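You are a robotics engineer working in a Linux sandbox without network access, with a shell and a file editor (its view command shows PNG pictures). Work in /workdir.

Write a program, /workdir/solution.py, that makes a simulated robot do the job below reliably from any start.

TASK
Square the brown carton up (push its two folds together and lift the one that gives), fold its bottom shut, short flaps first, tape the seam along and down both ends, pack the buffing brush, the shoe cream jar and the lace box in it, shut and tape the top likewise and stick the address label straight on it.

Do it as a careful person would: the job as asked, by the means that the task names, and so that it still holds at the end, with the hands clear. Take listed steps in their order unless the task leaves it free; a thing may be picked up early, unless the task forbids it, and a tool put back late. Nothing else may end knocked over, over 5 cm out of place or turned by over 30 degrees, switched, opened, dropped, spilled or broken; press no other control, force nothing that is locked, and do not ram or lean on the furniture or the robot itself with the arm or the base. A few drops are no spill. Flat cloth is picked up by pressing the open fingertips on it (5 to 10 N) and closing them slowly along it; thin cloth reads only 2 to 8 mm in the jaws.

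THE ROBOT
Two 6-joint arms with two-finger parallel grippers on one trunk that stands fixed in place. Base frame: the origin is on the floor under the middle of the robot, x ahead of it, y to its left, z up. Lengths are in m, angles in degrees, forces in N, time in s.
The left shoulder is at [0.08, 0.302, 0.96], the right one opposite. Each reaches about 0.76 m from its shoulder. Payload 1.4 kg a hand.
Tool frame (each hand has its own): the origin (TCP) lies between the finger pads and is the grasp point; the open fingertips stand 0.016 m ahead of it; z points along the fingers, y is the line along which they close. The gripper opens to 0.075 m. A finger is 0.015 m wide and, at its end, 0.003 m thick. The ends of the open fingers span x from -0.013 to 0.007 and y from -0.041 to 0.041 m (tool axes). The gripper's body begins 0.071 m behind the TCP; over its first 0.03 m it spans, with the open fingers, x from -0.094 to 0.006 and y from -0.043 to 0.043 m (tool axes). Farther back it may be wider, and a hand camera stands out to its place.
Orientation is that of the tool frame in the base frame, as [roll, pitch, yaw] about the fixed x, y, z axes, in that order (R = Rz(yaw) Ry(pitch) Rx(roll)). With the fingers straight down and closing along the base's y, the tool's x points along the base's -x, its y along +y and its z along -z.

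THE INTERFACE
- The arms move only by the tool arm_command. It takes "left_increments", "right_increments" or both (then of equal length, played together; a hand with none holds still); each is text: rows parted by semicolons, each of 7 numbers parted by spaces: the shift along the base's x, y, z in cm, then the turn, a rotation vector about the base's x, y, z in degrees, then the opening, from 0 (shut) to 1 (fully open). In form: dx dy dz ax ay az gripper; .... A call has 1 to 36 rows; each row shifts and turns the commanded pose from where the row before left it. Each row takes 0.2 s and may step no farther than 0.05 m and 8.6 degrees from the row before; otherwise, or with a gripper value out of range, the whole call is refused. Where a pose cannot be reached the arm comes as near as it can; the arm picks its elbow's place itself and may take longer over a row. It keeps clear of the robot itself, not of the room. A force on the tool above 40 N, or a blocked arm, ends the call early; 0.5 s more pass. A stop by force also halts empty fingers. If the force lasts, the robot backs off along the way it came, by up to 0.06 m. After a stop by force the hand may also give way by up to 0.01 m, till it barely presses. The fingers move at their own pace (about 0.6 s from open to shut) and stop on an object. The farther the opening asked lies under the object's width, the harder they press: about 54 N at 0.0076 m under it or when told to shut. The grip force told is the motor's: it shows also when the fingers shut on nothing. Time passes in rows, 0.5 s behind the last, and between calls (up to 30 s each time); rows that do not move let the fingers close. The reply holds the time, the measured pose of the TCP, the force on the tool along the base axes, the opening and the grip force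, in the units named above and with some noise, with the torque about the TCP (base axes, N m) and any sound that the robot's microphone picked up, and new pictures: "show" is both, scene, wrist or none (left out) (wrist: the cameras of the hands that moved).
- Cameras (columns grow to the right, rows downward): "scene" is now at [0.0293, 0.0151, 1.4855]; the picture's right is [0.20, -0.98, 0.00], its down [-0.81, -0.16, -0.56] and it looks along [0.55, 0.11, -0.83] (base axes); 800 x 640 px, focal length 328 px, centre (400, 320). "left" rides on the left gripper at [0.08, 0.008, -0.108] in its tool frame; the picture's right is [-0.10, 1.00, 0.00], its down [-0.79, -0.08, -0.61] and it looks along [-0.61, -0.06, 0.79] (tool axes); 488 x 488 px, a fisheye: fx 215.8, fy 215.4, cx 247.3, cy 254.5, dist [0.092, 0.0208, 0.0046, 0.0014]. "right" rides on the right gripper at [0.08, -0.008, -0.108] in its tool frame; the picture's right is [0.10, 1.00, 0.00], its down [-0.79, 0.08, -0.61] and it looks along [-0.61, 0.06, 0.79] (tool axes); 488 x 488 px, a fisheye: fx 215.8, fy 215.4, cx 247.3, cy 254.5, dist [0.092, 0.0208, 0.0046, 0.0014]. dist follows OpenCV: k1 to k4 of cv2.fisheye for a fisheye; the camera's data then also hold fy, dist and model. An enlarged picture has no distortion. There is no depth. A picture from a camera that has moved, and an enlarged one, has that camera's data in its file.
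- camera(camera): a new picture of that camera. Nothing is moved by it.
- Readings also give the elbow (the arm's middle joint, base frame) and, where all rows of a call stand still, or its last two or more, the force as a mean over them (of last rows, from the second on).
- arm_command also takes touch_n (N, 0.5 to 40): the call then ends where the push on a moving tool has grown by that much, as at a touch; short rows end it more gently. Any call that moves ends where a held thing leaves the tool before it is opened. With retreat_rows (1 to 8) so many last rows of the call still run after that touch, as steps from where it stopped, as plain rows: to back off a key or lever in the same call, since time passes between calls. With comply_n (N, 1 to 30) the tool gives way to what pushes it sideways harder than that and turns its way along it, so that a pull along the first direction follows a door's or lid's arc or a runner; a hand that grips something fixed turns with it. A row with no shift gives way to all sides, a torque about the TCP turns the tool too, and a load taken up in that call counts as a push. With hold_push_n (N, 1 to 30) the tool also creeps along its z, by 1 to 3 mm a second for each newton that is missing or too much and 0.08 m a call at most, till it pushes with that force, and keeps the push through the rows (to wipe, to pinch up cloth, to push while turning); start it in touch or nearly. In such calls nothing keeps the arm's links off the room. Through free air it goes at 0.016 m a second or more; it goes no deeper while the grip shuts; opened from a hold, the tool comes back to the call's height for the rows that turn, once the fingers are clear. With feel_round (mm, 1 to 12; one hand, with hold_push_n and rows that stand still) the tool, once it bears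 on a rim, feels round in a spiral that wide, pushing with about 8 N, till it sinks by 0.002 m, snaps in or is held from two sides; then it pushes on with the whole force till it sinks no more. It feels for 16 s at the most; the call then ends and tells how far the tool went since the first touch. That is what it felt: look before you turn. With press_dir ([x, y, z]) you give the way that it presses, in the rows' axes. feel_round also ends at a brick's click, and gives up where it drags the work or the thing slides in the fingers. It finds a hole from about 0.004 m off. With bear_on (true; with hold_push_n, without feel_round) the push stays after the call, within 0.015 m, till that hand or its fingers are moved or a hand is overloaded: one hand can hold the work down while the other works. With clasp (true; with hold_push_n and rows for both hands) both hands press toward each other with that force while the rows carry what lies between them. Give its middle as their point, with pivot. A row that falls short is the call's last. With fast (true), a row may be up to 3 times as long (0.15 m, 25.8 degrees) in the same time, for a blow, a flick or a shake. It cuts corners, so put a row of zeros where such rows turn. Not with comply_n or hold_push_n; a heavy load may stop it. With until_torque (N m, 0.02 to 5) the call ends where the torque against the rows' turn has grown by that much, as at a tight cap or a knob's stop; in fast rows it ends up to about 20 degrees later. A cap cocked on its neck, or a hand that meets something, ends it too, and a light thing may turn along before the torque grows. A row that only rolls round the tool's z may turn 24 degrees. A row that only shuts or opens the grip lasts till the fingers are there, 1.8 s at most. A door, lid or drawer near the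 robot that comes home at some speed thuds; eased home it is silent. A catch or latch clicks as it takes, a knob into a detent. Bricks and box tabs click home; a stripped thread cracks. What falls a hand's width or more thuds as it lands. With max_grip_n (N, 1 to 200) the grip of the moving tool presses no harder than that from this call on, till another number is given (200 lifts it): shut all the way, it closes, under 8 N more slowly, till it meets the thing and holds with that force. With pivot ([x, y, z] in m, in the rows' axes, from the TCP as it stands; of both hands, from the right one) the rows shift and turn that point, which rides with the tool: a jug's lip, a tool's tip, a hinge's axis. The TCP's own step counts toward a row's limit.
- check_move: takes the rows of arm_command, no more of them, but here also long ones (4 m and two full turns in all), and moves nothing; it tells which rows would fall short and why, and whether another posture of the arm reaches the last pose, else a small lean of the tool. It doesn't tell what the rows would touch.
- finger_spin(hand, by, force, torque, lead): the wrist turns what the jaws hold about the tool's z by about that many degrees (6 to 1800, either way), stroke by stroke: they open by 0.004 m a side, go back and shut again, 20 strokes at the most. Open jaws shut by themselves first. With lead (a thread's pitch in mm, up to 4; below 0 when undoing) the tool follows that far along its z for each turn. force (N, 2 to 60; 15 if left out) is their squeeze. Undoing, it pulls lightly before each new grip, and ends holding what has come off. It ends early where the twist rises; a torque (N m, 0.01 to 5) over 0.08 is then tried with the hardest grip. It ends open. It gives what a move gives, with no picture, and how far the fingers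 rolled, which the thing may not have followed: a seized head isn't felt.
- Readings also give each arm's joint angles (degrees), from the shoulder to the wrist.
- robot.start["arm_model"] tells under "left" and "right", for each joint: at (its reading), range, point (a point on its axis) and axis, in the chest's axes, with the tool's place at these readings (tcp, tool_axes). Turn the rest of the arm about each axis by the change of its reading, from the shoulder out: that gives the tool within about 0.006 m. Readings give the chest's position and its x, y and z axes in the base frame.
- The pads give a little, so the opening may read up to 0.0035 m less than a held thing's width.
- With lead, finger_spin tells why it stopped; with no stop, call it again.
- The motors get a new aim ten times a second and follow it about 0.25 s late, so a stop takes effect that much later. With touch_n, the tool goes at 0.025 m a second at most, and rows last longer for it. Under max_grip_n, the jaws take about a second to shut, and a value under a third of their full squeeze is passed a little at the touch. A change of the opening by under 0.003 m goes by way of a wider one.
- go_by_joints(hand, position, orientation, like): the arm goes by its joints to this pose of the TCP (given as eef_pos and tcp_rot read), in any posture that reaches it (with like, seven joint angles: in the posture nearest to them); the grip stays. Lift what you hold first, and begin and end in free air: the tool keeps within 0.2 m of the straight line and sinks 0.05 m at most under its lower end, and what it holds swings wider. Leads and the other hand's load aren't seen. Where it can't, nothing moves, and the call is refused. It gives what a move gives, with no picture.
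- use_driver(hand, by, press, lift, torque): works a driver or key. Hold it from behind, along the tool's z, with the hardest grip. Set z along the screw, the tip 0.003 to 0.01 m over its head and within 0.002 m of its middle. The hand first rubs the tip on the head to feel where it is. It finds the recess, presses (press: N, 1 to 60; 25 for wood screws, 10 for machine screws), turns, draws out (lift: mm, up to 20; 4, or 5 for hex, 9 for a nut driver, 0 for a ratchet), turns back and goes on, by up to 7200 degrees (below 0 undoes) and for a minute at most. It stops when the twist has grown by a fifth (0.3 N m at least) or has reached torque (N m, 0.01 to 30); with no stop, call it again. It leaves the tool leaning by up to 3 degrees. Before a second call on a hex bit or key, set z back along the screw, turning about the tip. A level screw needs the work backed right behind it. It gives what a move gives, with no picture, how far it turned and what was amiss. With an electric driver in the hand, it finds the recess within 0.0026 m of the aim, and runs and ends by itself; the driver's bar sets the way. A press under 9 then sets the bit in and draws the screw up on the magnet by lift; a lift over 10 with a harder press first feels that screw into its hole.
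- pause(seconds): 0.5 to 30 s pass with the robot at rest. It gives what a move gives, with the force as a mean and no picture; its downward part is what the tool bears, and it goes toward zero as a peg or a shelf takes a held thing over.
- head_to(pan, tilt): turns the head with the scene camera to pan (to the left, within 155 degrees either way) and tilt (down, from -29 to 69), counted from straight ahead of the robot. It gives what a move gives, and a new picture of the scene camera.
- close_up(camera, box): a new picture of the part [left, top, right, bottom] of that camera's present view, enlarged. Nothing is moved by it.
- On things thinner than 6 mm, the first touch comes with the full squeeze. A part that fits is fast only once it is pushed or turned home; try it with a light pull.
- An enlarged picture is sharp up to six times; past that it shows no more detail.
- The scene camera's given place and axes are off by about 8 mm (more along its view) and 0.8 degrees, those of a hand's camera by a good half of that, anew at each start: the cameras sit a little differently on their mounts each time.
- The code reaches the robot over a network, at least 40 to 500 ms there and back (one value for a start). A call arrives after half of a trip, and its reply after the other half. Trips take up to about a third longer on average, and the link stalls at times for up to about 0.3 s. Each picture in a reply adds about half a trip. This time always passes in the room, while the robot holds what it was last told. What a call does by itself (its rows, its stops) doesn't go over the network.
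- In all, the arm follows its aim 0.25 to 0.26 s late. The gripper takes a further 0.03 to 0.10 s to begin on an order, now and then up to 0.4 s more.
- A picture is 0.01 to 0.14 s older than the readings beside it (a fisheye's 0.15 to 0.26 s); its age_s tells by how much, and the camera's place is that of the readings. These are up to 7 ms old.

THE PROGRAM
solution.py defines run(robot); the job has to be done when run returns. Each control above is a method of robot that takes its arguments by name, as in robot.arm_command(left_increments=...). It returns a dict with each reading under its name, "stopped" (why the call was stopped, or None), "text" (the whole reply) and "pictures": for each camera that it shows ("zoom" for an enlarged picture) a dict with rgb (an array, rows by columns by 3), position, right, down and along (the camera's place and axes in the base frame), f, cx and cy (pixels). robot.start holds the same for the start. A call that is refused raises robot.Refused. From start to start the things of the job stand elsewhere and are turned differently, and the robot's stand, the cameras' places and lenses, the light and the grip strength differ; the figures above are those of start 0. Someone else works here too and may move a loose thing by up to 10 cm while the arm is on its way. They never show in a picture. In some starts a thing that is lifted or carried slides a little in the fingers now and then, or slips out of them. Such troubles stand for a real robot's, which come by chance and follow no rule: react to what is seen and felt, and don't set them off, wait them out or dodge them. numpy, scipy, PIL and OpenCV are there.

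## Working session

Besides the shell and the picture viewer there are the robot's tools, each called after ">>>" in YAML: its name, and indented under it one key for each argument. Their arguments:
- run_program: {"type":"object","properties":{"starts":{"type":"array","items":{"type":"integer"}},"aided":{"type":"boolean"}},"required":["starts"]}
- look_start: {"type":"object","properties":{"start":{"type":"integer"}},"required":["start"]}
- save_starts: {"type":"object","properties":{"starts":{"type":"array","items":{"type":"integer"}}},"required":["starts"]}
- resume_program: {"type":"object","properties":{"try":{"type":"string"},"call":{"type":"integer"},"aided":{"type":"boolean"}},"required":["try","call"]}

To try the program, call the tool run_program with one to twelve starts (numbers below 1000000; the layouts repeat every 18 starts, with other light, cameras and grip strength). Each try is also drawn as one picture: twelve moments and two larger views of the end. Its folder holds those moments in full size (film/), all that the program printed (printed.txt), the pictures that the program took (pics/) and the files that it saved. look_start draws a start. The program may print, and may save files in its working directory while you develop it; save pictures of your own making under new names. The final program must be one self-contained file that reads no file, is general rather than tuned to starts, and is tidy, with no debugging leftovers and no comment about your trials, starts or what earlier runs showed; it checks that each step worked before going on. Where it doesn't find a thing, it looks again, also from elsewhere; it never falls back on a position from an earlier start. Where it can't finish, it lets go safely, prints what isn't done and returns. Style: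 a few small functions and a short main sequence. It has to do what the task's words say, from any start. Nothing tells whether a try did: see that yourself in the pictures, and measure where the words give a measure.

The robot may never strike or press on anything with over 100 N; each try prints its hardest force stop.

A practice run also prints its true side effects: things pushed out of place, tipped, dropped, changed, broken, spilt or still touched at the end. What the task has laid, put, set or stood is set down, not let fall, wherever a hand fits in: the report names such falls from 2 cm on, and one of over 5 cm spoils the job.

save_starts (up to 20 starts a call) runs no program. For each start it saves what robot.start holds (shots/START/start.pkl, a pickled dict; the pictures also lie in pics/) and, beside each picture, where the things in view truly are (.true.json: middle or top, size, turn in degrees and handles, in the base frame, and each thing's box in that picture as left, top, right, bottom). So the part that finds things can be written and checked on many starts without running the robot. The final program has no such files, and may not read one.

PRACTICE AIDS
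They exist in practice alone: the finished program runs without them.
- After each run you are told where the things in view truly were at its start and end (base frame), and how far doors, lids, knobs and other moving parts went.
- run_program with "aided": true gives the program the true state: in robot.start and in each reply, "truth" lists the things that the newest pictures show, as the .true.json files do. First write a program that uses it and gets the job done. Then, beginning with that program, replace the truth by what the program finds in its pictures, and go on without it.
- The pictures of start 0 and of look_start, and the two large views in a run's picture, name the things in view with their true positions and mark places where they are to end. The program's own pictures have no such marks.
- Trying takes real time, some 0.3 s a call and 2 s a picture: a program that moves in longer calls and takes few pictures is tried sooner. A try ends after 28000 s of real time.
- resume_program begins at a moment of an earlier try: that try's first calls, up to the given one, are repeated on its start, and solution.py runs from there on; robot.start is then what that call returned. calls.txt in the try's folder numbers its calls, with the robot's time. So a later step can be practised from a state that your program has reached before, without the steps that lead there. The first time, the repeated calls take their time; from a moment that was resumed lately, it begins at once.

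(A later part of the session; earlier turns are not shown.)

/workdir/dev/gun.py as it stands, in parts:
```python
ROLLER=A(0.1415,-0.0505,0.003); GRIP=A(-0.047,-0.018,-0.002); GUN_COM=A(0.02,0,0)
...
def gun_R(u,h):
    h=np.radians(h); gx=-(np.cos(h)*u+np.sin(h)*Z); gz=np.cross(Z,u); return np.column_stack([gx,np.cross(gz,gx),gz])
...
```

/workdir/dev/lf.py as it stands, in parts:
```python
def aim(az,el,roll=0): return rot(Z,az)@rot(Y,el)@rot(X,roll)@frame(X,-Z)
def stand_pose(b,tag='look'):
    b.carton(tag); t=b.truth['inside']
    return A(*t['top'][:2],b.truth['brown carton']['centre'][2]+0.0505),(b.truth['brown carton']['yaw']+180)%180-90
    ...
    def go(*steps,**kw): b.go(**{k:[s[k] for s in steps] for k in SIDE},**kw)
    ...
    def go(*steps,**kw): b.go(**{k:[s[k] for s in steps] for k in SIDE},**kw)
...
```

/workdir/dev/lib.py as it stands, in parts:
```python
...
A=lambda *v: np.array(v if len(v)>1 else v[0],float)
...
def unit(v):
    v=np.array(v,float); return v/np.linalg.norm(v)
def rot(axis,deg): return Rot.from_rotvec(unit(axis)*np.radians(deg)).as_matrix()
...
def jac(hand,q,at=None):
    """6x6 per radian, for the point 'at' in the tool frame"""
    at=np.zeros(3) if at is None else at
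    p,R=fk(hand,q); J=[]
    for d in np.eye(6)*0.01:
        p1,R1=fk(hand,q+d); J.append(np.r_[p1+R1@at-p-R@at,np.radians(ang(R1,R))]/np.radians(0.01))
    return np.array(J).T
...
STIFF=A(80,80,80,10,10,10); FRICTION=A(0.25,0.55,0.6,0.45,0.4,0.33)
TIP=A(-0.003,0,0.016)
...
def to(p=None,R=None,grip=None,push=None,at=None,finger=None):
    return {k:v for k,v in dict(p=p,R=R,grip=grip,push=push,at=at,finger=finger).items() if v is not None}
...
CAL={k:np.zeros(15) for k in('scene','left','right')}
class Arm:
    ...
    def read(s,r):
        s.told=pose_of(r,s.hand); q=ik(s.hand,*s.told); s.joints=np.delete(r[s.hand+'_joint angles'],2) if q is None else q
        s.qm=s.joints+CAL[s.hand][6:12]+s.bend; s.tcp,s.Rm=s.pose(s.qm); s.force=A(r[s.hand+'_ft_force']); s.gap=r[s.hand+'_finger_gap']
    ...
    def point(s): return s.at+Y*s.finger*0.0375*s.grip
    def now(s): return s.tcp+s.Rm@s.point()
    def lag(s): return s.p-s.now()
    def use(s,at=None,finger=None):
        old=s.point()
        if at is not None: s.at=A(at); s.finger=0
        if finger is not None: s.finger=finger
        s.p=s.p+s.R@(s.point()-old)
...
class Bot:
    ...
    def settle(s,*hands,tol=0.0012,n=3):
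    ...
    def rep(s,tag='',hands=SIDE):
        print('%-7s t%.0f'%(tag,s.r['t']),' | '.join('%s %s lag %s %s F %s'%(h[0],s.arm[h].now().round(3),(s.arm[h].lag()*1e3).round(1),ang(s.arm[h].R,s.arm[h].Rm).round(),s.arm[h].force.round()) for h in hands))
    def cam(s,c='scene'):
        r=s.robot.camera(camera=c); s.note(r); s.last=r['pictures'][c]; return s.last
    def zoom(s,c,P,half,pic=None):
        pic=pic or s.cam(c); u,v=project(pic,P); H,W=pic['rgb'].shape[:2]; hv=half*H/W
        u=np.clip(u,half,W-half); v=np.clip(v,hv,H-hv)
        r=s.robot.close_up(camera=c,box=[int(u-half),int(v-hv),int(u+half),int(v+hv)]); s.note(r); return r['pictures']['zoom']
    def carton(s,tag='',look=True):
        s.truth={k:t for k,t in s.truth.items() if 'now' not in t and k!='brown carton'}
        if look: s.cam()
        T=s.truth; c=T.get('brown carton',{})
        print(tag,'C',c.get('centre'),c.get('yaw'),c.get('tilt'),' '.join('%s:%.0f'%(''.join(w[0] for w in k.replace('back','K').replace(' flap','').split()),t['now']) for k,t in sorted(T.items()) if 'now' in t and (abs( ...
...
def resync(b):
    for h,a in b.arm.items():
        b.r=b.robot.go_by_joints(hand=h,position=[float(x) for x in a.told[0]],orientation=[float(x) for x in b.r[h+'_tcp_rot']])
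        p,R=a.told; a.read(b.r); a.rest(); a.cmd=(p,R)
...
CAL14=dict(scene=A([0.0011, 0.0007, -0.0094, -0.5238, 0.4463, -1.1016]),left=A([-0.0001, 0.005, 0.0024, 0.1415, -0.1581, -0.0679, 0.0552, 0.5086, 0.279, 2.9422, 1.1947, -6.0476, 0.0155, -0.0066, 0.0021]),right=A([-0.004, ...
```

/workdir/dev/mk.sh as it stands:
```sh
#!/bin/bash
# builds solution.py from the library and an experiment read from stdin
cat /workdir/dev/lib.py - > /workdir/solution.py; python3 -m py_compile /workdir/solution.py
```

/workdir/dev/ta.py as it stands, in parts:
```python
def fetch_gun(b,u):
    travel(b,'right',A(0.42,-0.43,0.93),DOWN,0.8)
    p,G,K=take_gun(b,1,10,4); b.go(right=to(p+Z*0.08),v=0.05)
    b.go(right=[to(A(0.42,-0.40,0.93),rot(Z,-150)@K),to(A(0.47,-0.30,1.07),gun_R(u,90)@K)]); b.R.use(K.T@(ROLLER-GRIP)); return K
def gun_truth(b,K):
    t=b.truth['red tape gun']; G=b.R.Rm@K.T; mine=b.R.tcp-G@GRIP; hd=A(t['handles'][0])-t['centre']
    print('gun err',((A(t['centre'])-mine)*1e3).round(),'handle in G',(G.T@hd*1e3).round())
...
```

View /workdir/v/m.png

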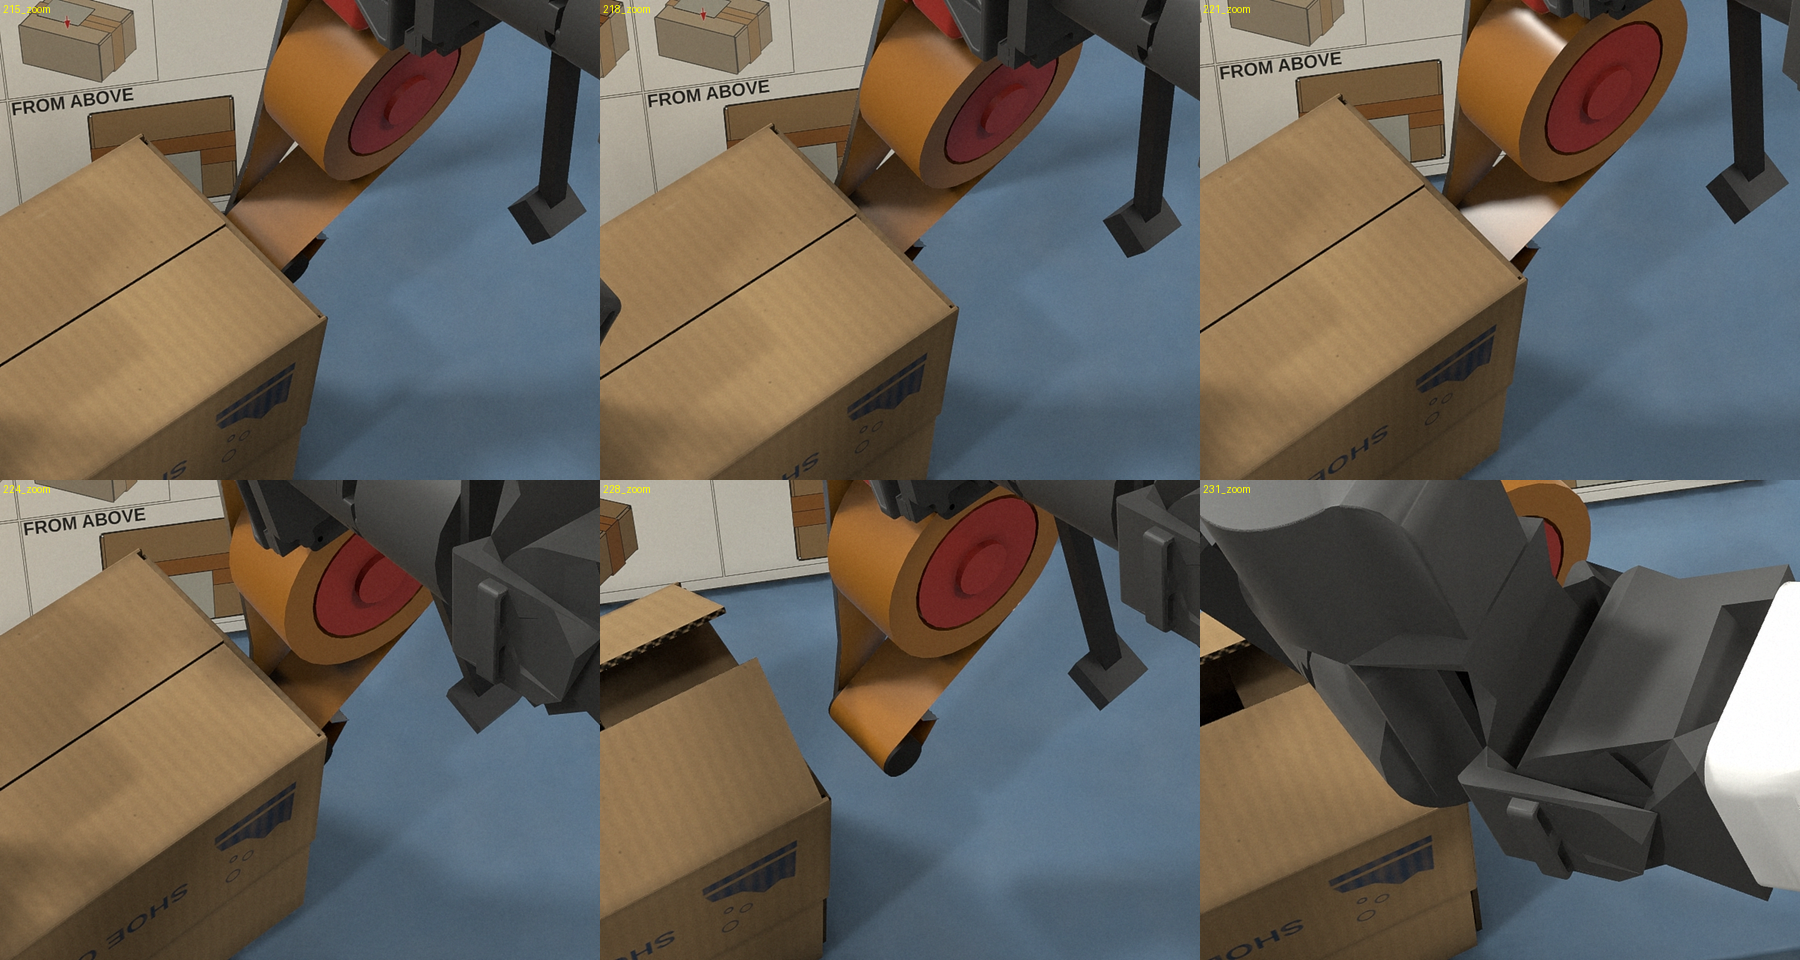

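```bash
cd /workdir; python3 - <<'E'
s=open('dev/ta.py').read()
s=s[:s.index('def gun_truth')]+'''LOG=[]
def gun_truth(b,K,fix=False):
    b.cam(); t=b.truth['red tape gun']; G=b.R.Rm@K.T; mine=b.R.tcp-G@GRIP; hd=A(t['handles'][0])-t['centre']
    LOG.append((b.R.joints.tolist(),b.R.push.tolist(),b.R.at.tolist(),t))
    w=np.cross(unit(G@A(-0.097,-0.018,0)),unit(hd)); roller=A(t['centre'])+Rot.from_rotvec(w).as_matrix()@G@ROLLER
    if fix: b.R.use(b.R.Rm.T@(roller-b.R.tcp))
    return roller
def stiffness(a): J=jac(a.hand,a.q,a.point())[:3]; return np.linalg.inv(J@np.diag(1/STIFF)@J.T)
def tape(b,c,yaw):
    F=rot(Z,yaw); u=F@Y; K=fetch_gun(b,u); R=b.R; state=dict(T=1.,side=0.)
    def at(l,h,e,push=0): return to(c+u*l+Z*h,gun_R(u,e)@K,push=push)
    def show(tag,zoom=True):
        b.carton(tag)
        if zoom: b.zoom('scene',R.now(),75,b.last)
    def step(l,h,e,way,N,tries=2):
        w=np.radians(way); t=np.cos(w)*u+np.sin(w)*Z; n=np.cos(w)*Z-np.sin(w)*u
        for _ in range(tries):
            b.go(right=at(l,h,e,t*state['T']+F@X*state['side']-n*N),v=0.04); err=R.lag(); k=stiffness(R)@(err-n*(n@err))
            state['T']=np.clip(state['T']+0.6*k@t,0,14); state['side']=np.clip(state['side']+0.6*k@F@X,-4,4)
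            if np.linalg.norm(err-n*(n@err))<0.005: break
        print('   l %4.0f h %3.0f at'%(l*1e3,h*1e3),(F.T@(R.now()-c)*1e3).round(),'true',(F.T@(gun_truth(b,K)-c)*1e3).round(),'T %.1f side %.1f'%(state['T'],state['side']))
    b.go(right=at(-0.15,-0.04,88)); b.settle('right'); gun_truth(b,K,True); b.go(right=at(-0.145,-0.045,88)); b.settle('right'); print(stiffness(R))
    b.go(right=[at(-0.1256,-0.045,88),at(-0.1256,-0.045,88,u*3)],v=0.03)
    for h in(-0.035,-0.025,-0.012,0): step(-0.1256,h,88,90,3,3)
    show('wall')
    step(-0.1225,0.0105,88,45,3,3); step(-0.113,0.014,88,0,5,3); show('edge')
    for l in(-0.1,-0.085,-0.07): step(l,0.014,88,0,8)
    show('top')
    import pickle; pickle.dump((LOG,K),open('log.pkl','wb'))
'''
open('dev/ta.py','w').write(s)
E
(cat dev/lf.py dev/gun.py dev/ta.py; cat <<'E'
def run(robot):
    CAL.update(CAL14); b=Bot(robot); resync(b); c,yaw=stand_pose(b); F=rot(Z,yaw)
    b.L.use(TIP,0); b.go([to(c+F@A(0,0.08,0.008),F@aim(-90,45),push=-Z*6),to(c+F@A(0,-0.01,0.008)),to(push=-Z*24)],v=0.06); c,yaw=stand_pose(b); b.rep(); tape(b,c,yaw)
E
) | dev/mk.sh
```

```text
(no output)
```

>>> resume_program:
  try: "050_start14"
  call: 156
  aided: true

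```text
start 14: the program ran to its end; ended at 356 s after 57 calls; force stops 0; side effects: care carton back bottom is still touched; care carton front bottom is still touched; care gun is still touched; picture: runs/052_start14/film.png
truly, at the start (base frame, m): buffing brush middle [0.392, 0.166, 0.757], turned -3.0 degrees; brown carton inside top [0.372, -0.023, 0.818], turned -85.0 degrees; shoe cream jar middle [0.402, -0.534, 0.76], turned -166.0 degrees; lace box middle [0.396, 0.291, 0.752], turned 132.0 degrees; address label middle [0.518, 0.237, 0.815], turned -98.0 degrees; brown carton back bottom flap middle [0.341, -0.176, 0.751], turned to 0.0 degrees (shut 90.0, open 0.0); brown carton front bottom flap middle [0.328, -0.027, 0.742], turned to 0.0 degrees (shut 90.0, open 0.0); brown carton left bottom flap middle [0.329, 0.009, 0.748], turned to 0.0 degrees (shut 90.0, open 0.0); brown carton back wall middle [0.429, -0.169, 0.751], turned to 178.0 degrees (shut 90.0, open 0.0); brown carton left wall middle [0.413, 0.016, 0.748], turned to 2.0 degrees (shut 90.0, open 0.0); brown carton back top flap middle [0.518, -0.161, 0.751], turned to 0.0 degrees (shut 90.0, open 0.0); brown carton front top flap middle [0.505, -0.012, 0.742], turned to 0.0 degrees (shut 90.0, open 0.0); brown carton left top flap middle [0.498, 0.023, 0.748], turned to 0.0 degrees (shut 90.0, open 0.0); label feeder middle [0.543, 0.233, 0.777], turned -98.0 degrees; red tape gun middle [0.556, -0.381, 0.769], turned 8.0 degrees; leaflet middle [0.736, -0.05, 0.873], turned -89.0 degrees
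truly, at the end (base frame, m): brown carton middle [0.337, -0.04, 0.866], turned -62.0 degrees; buffing brush middle [0.359, 0.426, 0.757], turned -6.0 degrees; brown carton inside top [0.405, -0.004, 0.911], turned -62.0 degrees; shoe cream jar middle [0.396, -0.532, 0.76], turned -166.0 degrees; lace box middle [0.396, 0.291, 0.752], turned 132.0 degrees; address label middle [0.516, 0.245, 0.815], turned -102.0 degrees; brown carton right bottom flap middle [0.442, -0.072, 0.914], turned to 89.3 degrees (shut 90.0, open 0.0); brown carton back bottom flap middle [0.443, 0.008, 0.927], turned to 75.4 degrees (shut 90.0, open 0.0); brown carton front bottom flap middle [0.37, -0.023, 0.924], turned to 79.2 degrees (shut 90.0, open 0.0); red tape gun middle [0.484, -0.163, 1.033], turned -143.0 degrees; brown carton right wall middle [0.458, -0.106, 0.866], turned to 87.4 degrees (shut 90.0, open 0.0); brown carton back wall middle [0.476, 0.026, 0.866], turned to 92.6 degrees (shut 90.0, open 0.0); brown carton left bottom flap middle [0.371, 0.057, 0.914], turned to 89.4 degrees (shut 90.0, open 0.0); brown carton right top flap middle [0.458, -0.106, 0.782], turned to -0.0 degrees (shut 90.0, open 0.0); brown carton left wall middle [0.354, 0.092, 0.866], turned to 87.4 degrees (shut 90.0, open 0.0); brown carton back top flap middle [0.476, 0.026, 0.778], turned to 0.2 degrees (shut 90.0, open 0.0)
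truly, parts that move: brown carton back bottom flap turns from 90 (shut) to 0 (open) degrees: 0 at the start, 0 to 90.4 on the way, 75.4 at the end; brown carton front bottom flap turns from 90 (shut) to 0 (open) degrees: 0 at the start, 0 to 90.3 on the way, 79.2 at the end; brown carton left bottom flap turns from 90 (shut) to 0 (open) degrees: 0 at the start, 0 to 90.7 on the way, 89.4 at the end; brown carton back wall turns from 90 (shut) to 0 (open) degrees: 178 at the start, 90.6 to 178 on the way, 92.6 at the end; brown carton left wall turns from 90 (shut) to 0 (open) degrees: 2 at the start, 2 to 89.4 on the way, 87.4 at the end; brown carton back top flap turns from 90 (shut) to 0 (open) degrees: 0 at the start, 0 to 1.3 on the way, 0.2 at the end; brown carton front top flap turns from 90 (shut) to 0 (open) degrees: 0 at the start, -0.8 to 0.6 on the way, 0.6 at the end; brown carton left top flap turns from 90 (shut) to 0 (open) degrees: 0 at the start, 0 to 0.8 on the way, 0.8 at the end
look C [0.368, -0.094, 0.866] -62.0 90 Kb:78 Kt:1 Kw:91 fb:80 lb:89 lw:89 rb:89 rw:89
   >> t296 ['stopped in row 16 (left hand): the arm was blocked (hand on something outside); the commanded pose is now the measured one']
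look C [0.37, -0.099, 0.866] -62.0 90 Kb:80 Kw:91 fb:82 lb:89 lw:89 rb:89 rw:89
        t296 l [ 0.455 -0.081  0.948] lag [0. 0. 0.] [0. 0. 0.] F [-2.  1.  4.] | r [ 0.347 -0.331  1.002] lag [0. 0. 0.] [0. 0. 0.] F [-0.  1.  0.]
gun [0.491, -0.479, 0.769] -105.0 0
margin 35.52707636551888 28.1074358260732
at      t307 r [ 0.485 -0.427  0.766] lag [ 0.7 -1.8  1.2] [-0. -0. -0.] F [-9. -1.  2.]
gap 0.0219 51.9 [-4.7, -0.3, 0.7]
[[ 367.2711  193.4292 -350.9221]
 [ 193.4292  202.8908 -200.9742]
 [-350.9221 -200.9742  451.4377]]
   l -126 h -35 at [   6. -115.  -28.] true [   5. -113.  -29.] T 0.0 side 0.2
   l -126 h -25 at [   2. -114.  -23.] true [   3. -112.  -24.] T 0.0 side -0.1
   l -126 h -12 at [   1. -113.  -11.] true [   1. -110.  -12.] T 0.0 side 0.0
   l -126 h   0 at [   2. -112.    2.] true [  -0. -109.    1.] T 0.0 side -0.1
wall C [0.362, -0.087, 0.866] -61.0 90 Kb:76 Kw:91 fb:80 lb:89 lw:89 rb:89 rw:89
   l -122 h  10 at [   3. -106.   13.] true [   1. -103.   12.] T 0.0 side 4.0
   l -113 h  14 at [  -2. -113.    6.] true [  -3. -115.    4.] T 0.1 side 3.2
edge C [0.362, -0.087, 0.866] -61.0 90 Kb:76 Kw:91 fb:79 lb:89 lw:89 rb:89 rw:89
   l -100 h  14 at [ -20. -107.  -21.] true [ -25. -110.  -25.] T 1.7 side 4.0
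   l  -85 h  14 at [-20. -84. -21.] true [-24. -85. -25.] T 2.8 side 4.0
   l  -70 h  14 at [-20. -62. -20.] true [-23. -62. -25.] T 3.0 side 4.0
top C [0.337, -0.04, 0.866] -62.0 90 Kb:75 Kw:93 fb:79 lb:89 lw:87 rb:89 rw:87
```

```bash
cd /workdir; ls; ls runs | tail -8; wc -l dev/*.py; cat dev/lib.py
```

```text
__pycache__
dev
pics
runs
shots
solution.py
start0
v
045_start14
046_start14
047_start14
048_start14
049_start14
050_start14
051_start14
052_start14
   38 dev/ba0.py
   23 dev/ba1.py
   44 dev/ba2.py
   44 dev/cal.py
   15 dev/chk.py
   58 dev/fl.py
   18 dev/geo.py
   16 dev/gun.py
   38 dev/hand.py
   16 dev/kin0.py
   16 dev/lay.py
   28 dev/lay2.py
   47 dev/lf.py
  190 dev/lib.py
  172 dev/lib_old.py
   15 dev/mont.py
   16 dev/rect.py
   31 dev/sq.py
   25 dev/st.py
   33 dev/ta.py
   21 dev/tp.py
  904 total
import numpy as np, cv2
from scipy.spatial.transform import Rotation as Rot
np.set_printoptions(precision=4,suppress=True,linewidth=170)
A=lambda *v: np.array(v if len(v)>1 else v[0],float)
X,Y,Z=np.eye(3)
TABLE=0.74
SIDE={'left':1,'right':-1}
LIM=np.array([[-148,173],[-88,118],[2,175],[-88,88],[2,178],[-118,118.]])
def unit(v):
    v=np.array(v,float); return v/np.linalg.norm(v)
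def rot(axis,deg): return Rot.from_rotvec(unit(axis)*np.radians(deg)).as_matrix()
def frame(z,x=None,y=None):
    z=unit(z)
    if x is None: x=np.cross(y,z)
    x=unit(x-z*np.dot(x,z)); return np.column_stack([x,np.cross(z,x),z])
DOWN=frame(-Z,-X)
def ik(hand,p,R):
    s=SIDE[hand]
    w=p-0.1663*R[:,2]-0.044*R[:,0]-A(0.06,0.3*s,0.96)
    az=np.arctan2(w[1],w[0]); e=A(np.cos(az),np.sin(az),0); n=np.cross(Z,e)
    z=R[:,2]; pitch=np.arctan2(-z[2],z@e); yaw=np.arcsin(np.clip(z@n,-1,1))
    r=w@e-0.02-0.074*np.cos(pitch); h=w[2]+0.074*np.sin(pitch)
    a,b=0.264,np.hypot(0.245,0.06); d=np.hypot(r,h)
    c=(d*d-a*a-b*b)/(2*a*b)
    if abs(c)>1: return None
    bend=np.arccos(c)
    j2=np.arctan2(r,h)-np.arctan2(b*np.sin(bend),a+b*np.cos(bend))
    j4=bend+np.arctan2(0.06,0.245)
    j5=pitch-j2-(j4-np.pi/2)
    down=-(np.sin(pitch)*e+np.cos(pitch)*Z)
    roll=np.arctan2(np.cross(down,R[:,0])@z,down@R[:,0])
    return np.degrees([-s*az,j2,j4,j5,np.pi/2+s*yaw,-s*roll])
def margin(hand,p,R):
    q=ik(hand,p,R)
    if q is None: return -99
    m=np.minimum(q-LIM[:,0],LIM[:,1]-q); m[2]=min(q[2]-22,175-q[2])
    return m.min()
def fk(hand,q):
    s=SIDE[hand]; j1,j2,j4,j5,j6,j7=np.radians(q)
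    e=A(np.cos(j1),-s*np.sin(j1),0); n=np.cross(Z,e); up=lambda t: np.sin(t)*e+np.cos(t)*Z
    ahead=up(j2+j4+j5); yaw=s*(j6-np.pi/2)
    w=A(0.06,0.3*s,0.96)+0.02*e+0.264*up(j2)+0.245*up(j2+j4)+0.06*up(j2+j4-np.pi/2)+0.074*ahead
    z=np.cos(yaw)*ahead+np.sin(yaw)*n; x=rot(z,-s*q[5])@up(j2+j4+j5+np.pi/2)
    return w+0.1663*z+0.044*x,frame(z,x)
def jac(hand,q,at=None):
    """6x6 per radian, for the point 'at' in the tool frame"""
    at=np.zeros(3) if at is None else at
    p,R=fk(hand,q); J=[]
    for d in np.eye(6)*0.01:
        p1,R1=fk(hand,q+d); J.append(np.r_[p1+R1@at-p-R@at,np.radians(ang(R1,R))]/np.radians(0.01))
    return np.array(J).T
def pose_of(r,h): return A(r[h+'_eef_pos']),Rot.from_euler('xyz',r[h+'_tcp_rot'],degrees=True).as_matrix()
def ang(R1,R2): return np.degrees(Rot.from_matrix(R1@R2.T).as_rotvec())
STIFF=A(80,80,80,10,10,10); FRICTION=A(0.25,0.55,0.6,0.45,0.4,0.33)
TIP=A(-0.003,0,0.016)
def turn(R0,R1,t): return Rot.from_rotvec(np.radians(ang(R1,R0))*t).as_matrix()@R0
def to(p=None,R=None,grip=None,push=None,at=None,finger=None):
    return {k:v for k,v in dict(p=p,R=R,grip=grip,push=push,at=at,finger=finger).items() if v is not None}
FLEX=A(0,0.05,0.05,0.6,1.3,1.3)
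CAL={k:np.zeros(15) for k in('scene','left','right')}
class Arm:
    def __init__(s,hand,r):
        s.hand=hand; s.at=np.zeros(3); s.finger=0; s.load=None; s.over=False; s.bend=np.zeros(6)
        s.grip=0 if r[hand+'_grip_force']>5 else min(1,r[hand+'_finger_gap']/0.075)
        s.read(r); s.rest()
    def read(s,r):
        s.told=pose_of(r,s.hand); q=ik(s.hand,*s.told); s.joints=np.delete(r[s.hand+'_joint angles'],2) if q is None else q
        s.qm=s.joints+CAL[s.hand][6:12]+s.bend; s.tcp,s.Rm=s.pose(s.qm); s.force=A(r[s.hand+'_ft_force']); s.gap=r[s.hand+'_finger_gap']
    def pose(s,q): p,R=fk(s.hand,q); return p+CAL[s.hand][12:],R
    def solve(s,tcp,R): return ik(s.hand,tcp-CAL[s.hand][12:],R)
    def rest(s):
        s.cmd=s.told; s.R=s.Rm; s.p=s.now(); s.push=np.zeros(3); s.bias=np.zeros(6); s.way=np.zeros(6); s.q=s.qm
    def point(s): return s.at+Y*s.finger*0.0375*s.grip
    def now(s): return s.tcp+s.Rm@s.point()
    def lag(s): return s.p-s.now()
    def use(s,at=None,finger=None):
        old=s.point()
        if at is not None: s.at=A(at); s.finger=0
        if finger is not None: s.finger=finger
        s.p=s.p+s.R@(s.point()-old)
    def row(s):
        q=s.solve(s.p-s.R@s.point(),s.R)
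        if q is None: raise RuntimeError('%s out of reach %s'%(s.hand,s.p))
        s.way=np.where(abs(q-s.q)>0.03,np.sign(q-s.q),s.way); s.q=q
        tau=jac(s.hand,q,s.point())[:3].T@s.push if s.push.any() else np.zeros(6)
        if s.load is not None: tau=tau+jac(s.hand,q,s.load[1])[2]*s.load[0]
        s.bend=-FLEX*tau; qc=q-CAL[s.hand][6:12]-s.bend+s.bias+s.way*FRICTION+np.degrees(tau/STIFF)
        over=np.maximum(LIM[:,0]-qc,qc-LIM[:,1])
        if over.max()>0 and not s.over: print('!! limit',s.hand,qc.round(),s.p)
        s.over=over.max()>0
        return (*fk(s.hand,np.clip(qc,LIM[:,0]+0.3,LIM[:,1]-0.3)),s.grip)
class Bot:
    def __init__(s,robot):
        s.robot=robot; s.r=robot.start; s.truth={}
        if 'left_eef_pos' not in s.r: s.r=robot.pause(seconds=0.5)
        s.arm={h:Arm(h,s.r) for h in SIDE}; s.L,s.R=s.arm['left'],s.arm['right']; s.note(robot.start)
    def note(s,r):
        for t in r.get('truth',[]) or []: s.truth[t['name'].replace('brown carton ','')]=t
    def go(s,left=None,right=None,v=0.2,w=40,**kw):
        paths={h:([p] if isinstance(p,dict) else p) for h,p in (('left',left),('right',right)) if p is not None}
        rows={h:[] for h in paths}
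        for i in range(max(map(len,paths.values()))):
            legs={}; n=1
            for h,path in paths.items():
                a=s.arm[h]; wp=path[i] if i<len(path) else {}
                a.use(wp.get('at'),wp.get('finger'))
                old=dict(p=a.p,R=a.R,grip=a.grip,push=a.push); new={k:wp.get(k,x) for k,x in old.items()}; new['push']=new['push']*np.ones(3)
                legs[h]=old,new
                n=max(n,np.linalg.norm(new['p']-old['p'])/(0.2*v),np.linalg.norm(ang(new['R'],old['R']))/(0.2*w),np.linalg.norm(new['push']-old['push'])/3,abs(new['grip']-old['grip'])*6*abs(a.finger))
            n=int(np.ceil(n-1e-6))
            for t in np.arange(1,n+1)/n:
                for h,(old,new) in legs.items():
                    a=s.arm[h]; a.R=turn(old['R'],new['R'],t)
                    a.p,a.grip,a.push=(old[k]+(new[k]-old[k])*t for k in('p','grip','push'))
                    rows[h].append(a.row())
        return s.send(rows,**kw)
    def send(s,rows,**kw):
        text={h:[] for h in rows}
        for poses in zip(*rows.values()):
            steps={h:np.r_[100*(p-s.arm[h].cmd[0]),ang(R,s.arm[h].cmd[1])] for h,(p,R,g) in zip(rows,poses)}
            n=int(max(max(np.linalg.norm(d[:3])/4.9,np.linalg.norm(d[3:])/8.5) for d in steps.values()))+1
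            for h,(p,R,g) in zip(rows,poses):
                text[h]+=[' '.join('%.4f'%x for x in (*steps[h]/n,g))]*n; s.arm[h].cmd=(p,R)
        for i in range(0,len(next(iter(text.values()))),36):
            s.r=s.robot.arm_command(**{h+'_increments':';'.join(t[i:i+36]) for h,t in text.items()},**kw)
            for a in s.arm.values(): a.read(s.r)
            extra=[l for l in s.r['text'].split('\n') if not l.startswith(('t:','left_','right_','chest','head pan','left joints','right joints','stops so far'))]
            if extra: print('   >> t%.0f'%s.r['t'],str(extra)[:330])
            if s.r['stopped'] or 'out of reach' in s.r['text']:
                for a in s.arm.values(): a.rest()
                return False
        return True
    def settle(s,*hands,tol=0.0012,n=3):
        for _ in range(n):
            rows={}
            for h in hands:
                a=s.arm[h]
                if np.linalg.norm(a.lag())>tol:
                    e=a.q-a.qm; flip=(abs(e)>0.12)&(e*a.way<0)
                    a.bias=a.bias+0.8*e+np.where(flip,0.6*a.way*FRICTION,0); a.way=np.where(flip,-a.way,a.way); rows[h]=[a.row()]
            if not rows: break
            s.send(rows)
    def rep(s,tag='',hands=SIDE):
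        print('%-7s t%.0f'%(tag,s.r['t']),' | '.join('%s %s lag %s %s F %s'%(h[0],s.arm[h].now().round(3),(s.arm[h].lag()*1e3).round(1),ang(s.arm[h].R,s.arm[h].Rm).round(),s.arm[h].force.round()) for h in hands))
    def cam(s,c='scene'):
        r=s.robot.camera(camera=c); s.note(r); s.last=r['pictures'][c]; return s.last
    def zoom(s,c,P,half,pic=None):
        pic=pic or s.cam(c); u,v=project(pic,P); H,W=pic['rgb'].shape[:2]; hv=half*H/W
        u=np.clip(u,half,W-half); v=np.clip(v,hv,H-hv)
        r=s.robot.close_up(camera=c,box=[int(u-half),int(v-hv),int(u+half),int(v+hv)]); s.note(r); return r['pictures']['zoom']
    def carton(s,tag='',look=True):
        s.truth={k:t for k,t in s.truth.items() if 'now' not in t and k!='brown carton'}
        if look: s.cam()
        T=s.truth; c=T.get('brown carton',{})
        print(tag,'C',c.get('centre'),c.get('yaw'),c.get('tilt'),' '.join('%s:%.0f'%(''.join(w[0] for w in k.replace('back','K').replace(' flap','').split()),t['now']) for k,t in sorted(T.items()) if 'now' in t and (abs(t['now'])>1 or 'wall' in k)))
def project(pic,P):
    d=np.asarray(P,float)-pic['position']; x,y,z=d@pic['right'],d@pic['down'],d@pic['along']
    if 'dist' in pic:
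        r=np.hypot(x,y)+1e-12; t=np.arctan2(r,z); k=pic['dist']; td=t*(1+k[0]*t**2+k[1]*t**4+k[2]*t**6+k[3]*t**8)
        return np.stack([pic['cx']+pic['f']*td*x/r,pic['cy']+pic['fy']*td*y/r],-1)
    return np.stack([pic['cx']+pic['f']*x/z,pic['cy']+pic['f']*y/z],-1)


def flat_frame(b):
    b.cam('scene'); w=b.truth['back wall']; a=-A(w['axis']); a[2]=0; a=unit(a); l=np.cross(Z,a); r=A(w['pivot']); r[2]=TABLE
    return r+l*0.37,r,a,l
def shift_thing(b,h,name,xy):
    t=b.truth[name]; c=A(t['centre']); yaw=(t['yaw']+90)%180-90
    p=A(c[0],c[1],TABLE+0.006); q=A(*xy,p[2])
    b.go(**{h:[to(p+Z*0.1,rot(Z,yaw)@DOWN,1,at=TIP),to(p+Z*0.04),to(p)]}); b.go(**{h:to(grip=0)})
    b.go(**{h:[to(p+Z*0.08),to(q+Z*0.08,DOWN),to(q)]}); b.go(**{h:to(grip=1)}); b.go(**{h:to(q+Z*0.12)})
def resync(b):
    for h,a in b.arm.items():
        b.r=b.robot.go_by_joints(hand=h,position=[float(x) for x in a.told[0]],orientation=[float(x) for x in b.r[h+'_tcp_rot']])
        p,R=a.told; a.read(b.r); a.rest(); a.cmd=(p,R)
def park(b,**kw): b.go(to(A(0.3,0.33,0.97),DOWN,1,at=(0,0,0),push=0),to(A(0.3,-0.33,0.97),DOWN,1,at=(0,0,0),push=0),**kw)
def box_frame(b):
    """centre, long axis (to the left), axis (bottom to top) from the truth"""
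    b.carton('box'); T=b.truth
    ws=[k for k in('back wall','left wall','right wall','front wall') if k in T]
    t=T['brown carton inside'] if 'brown carton inside' in T else None
    print({k:(T[k]['centre'],T[k].get('axis')) for k in ws},T.get('inside'))
def travel(b,h,p,R,grip=None,rate=9,**kw):
    a=b.arm[h]; q0,q1=a.q,a.solve(p-R@a.point(),R); rows=[]
    if grip is not None: a.grip=grip
    n=int(abs(q1-q0).max()/rate)+1
    for t in np.arange(1,n+1)/n:
        tcp,a.R=a.pose(q0+(q1-q0)*t); a.p=tcp+a.R@a.point(); rows.append(a.row())
    return b.send({h:rows},**kw)
CAL14=dict(scene=A([0.0011, 0.0007, -0.0094, -0.5238, 0.4463, -1.1016]),left=A([-0.0001, 0.005, 0.0024, 0.1415, -0.1581, -0.0679, 0.0552, 0.5086, 0.279, 2.9422, 1.1947, -6.0476, 0.0155, -0.0066, 0.0021]),right=A([-0.004, -0.0029, 0.0042, -0.154, 0.1618, -0.2078, -0.0222, 1.0205, 0.0302, -2.6403, -0.7302, 2.1214, -0.0075, -0.007, 0.0095]))
```

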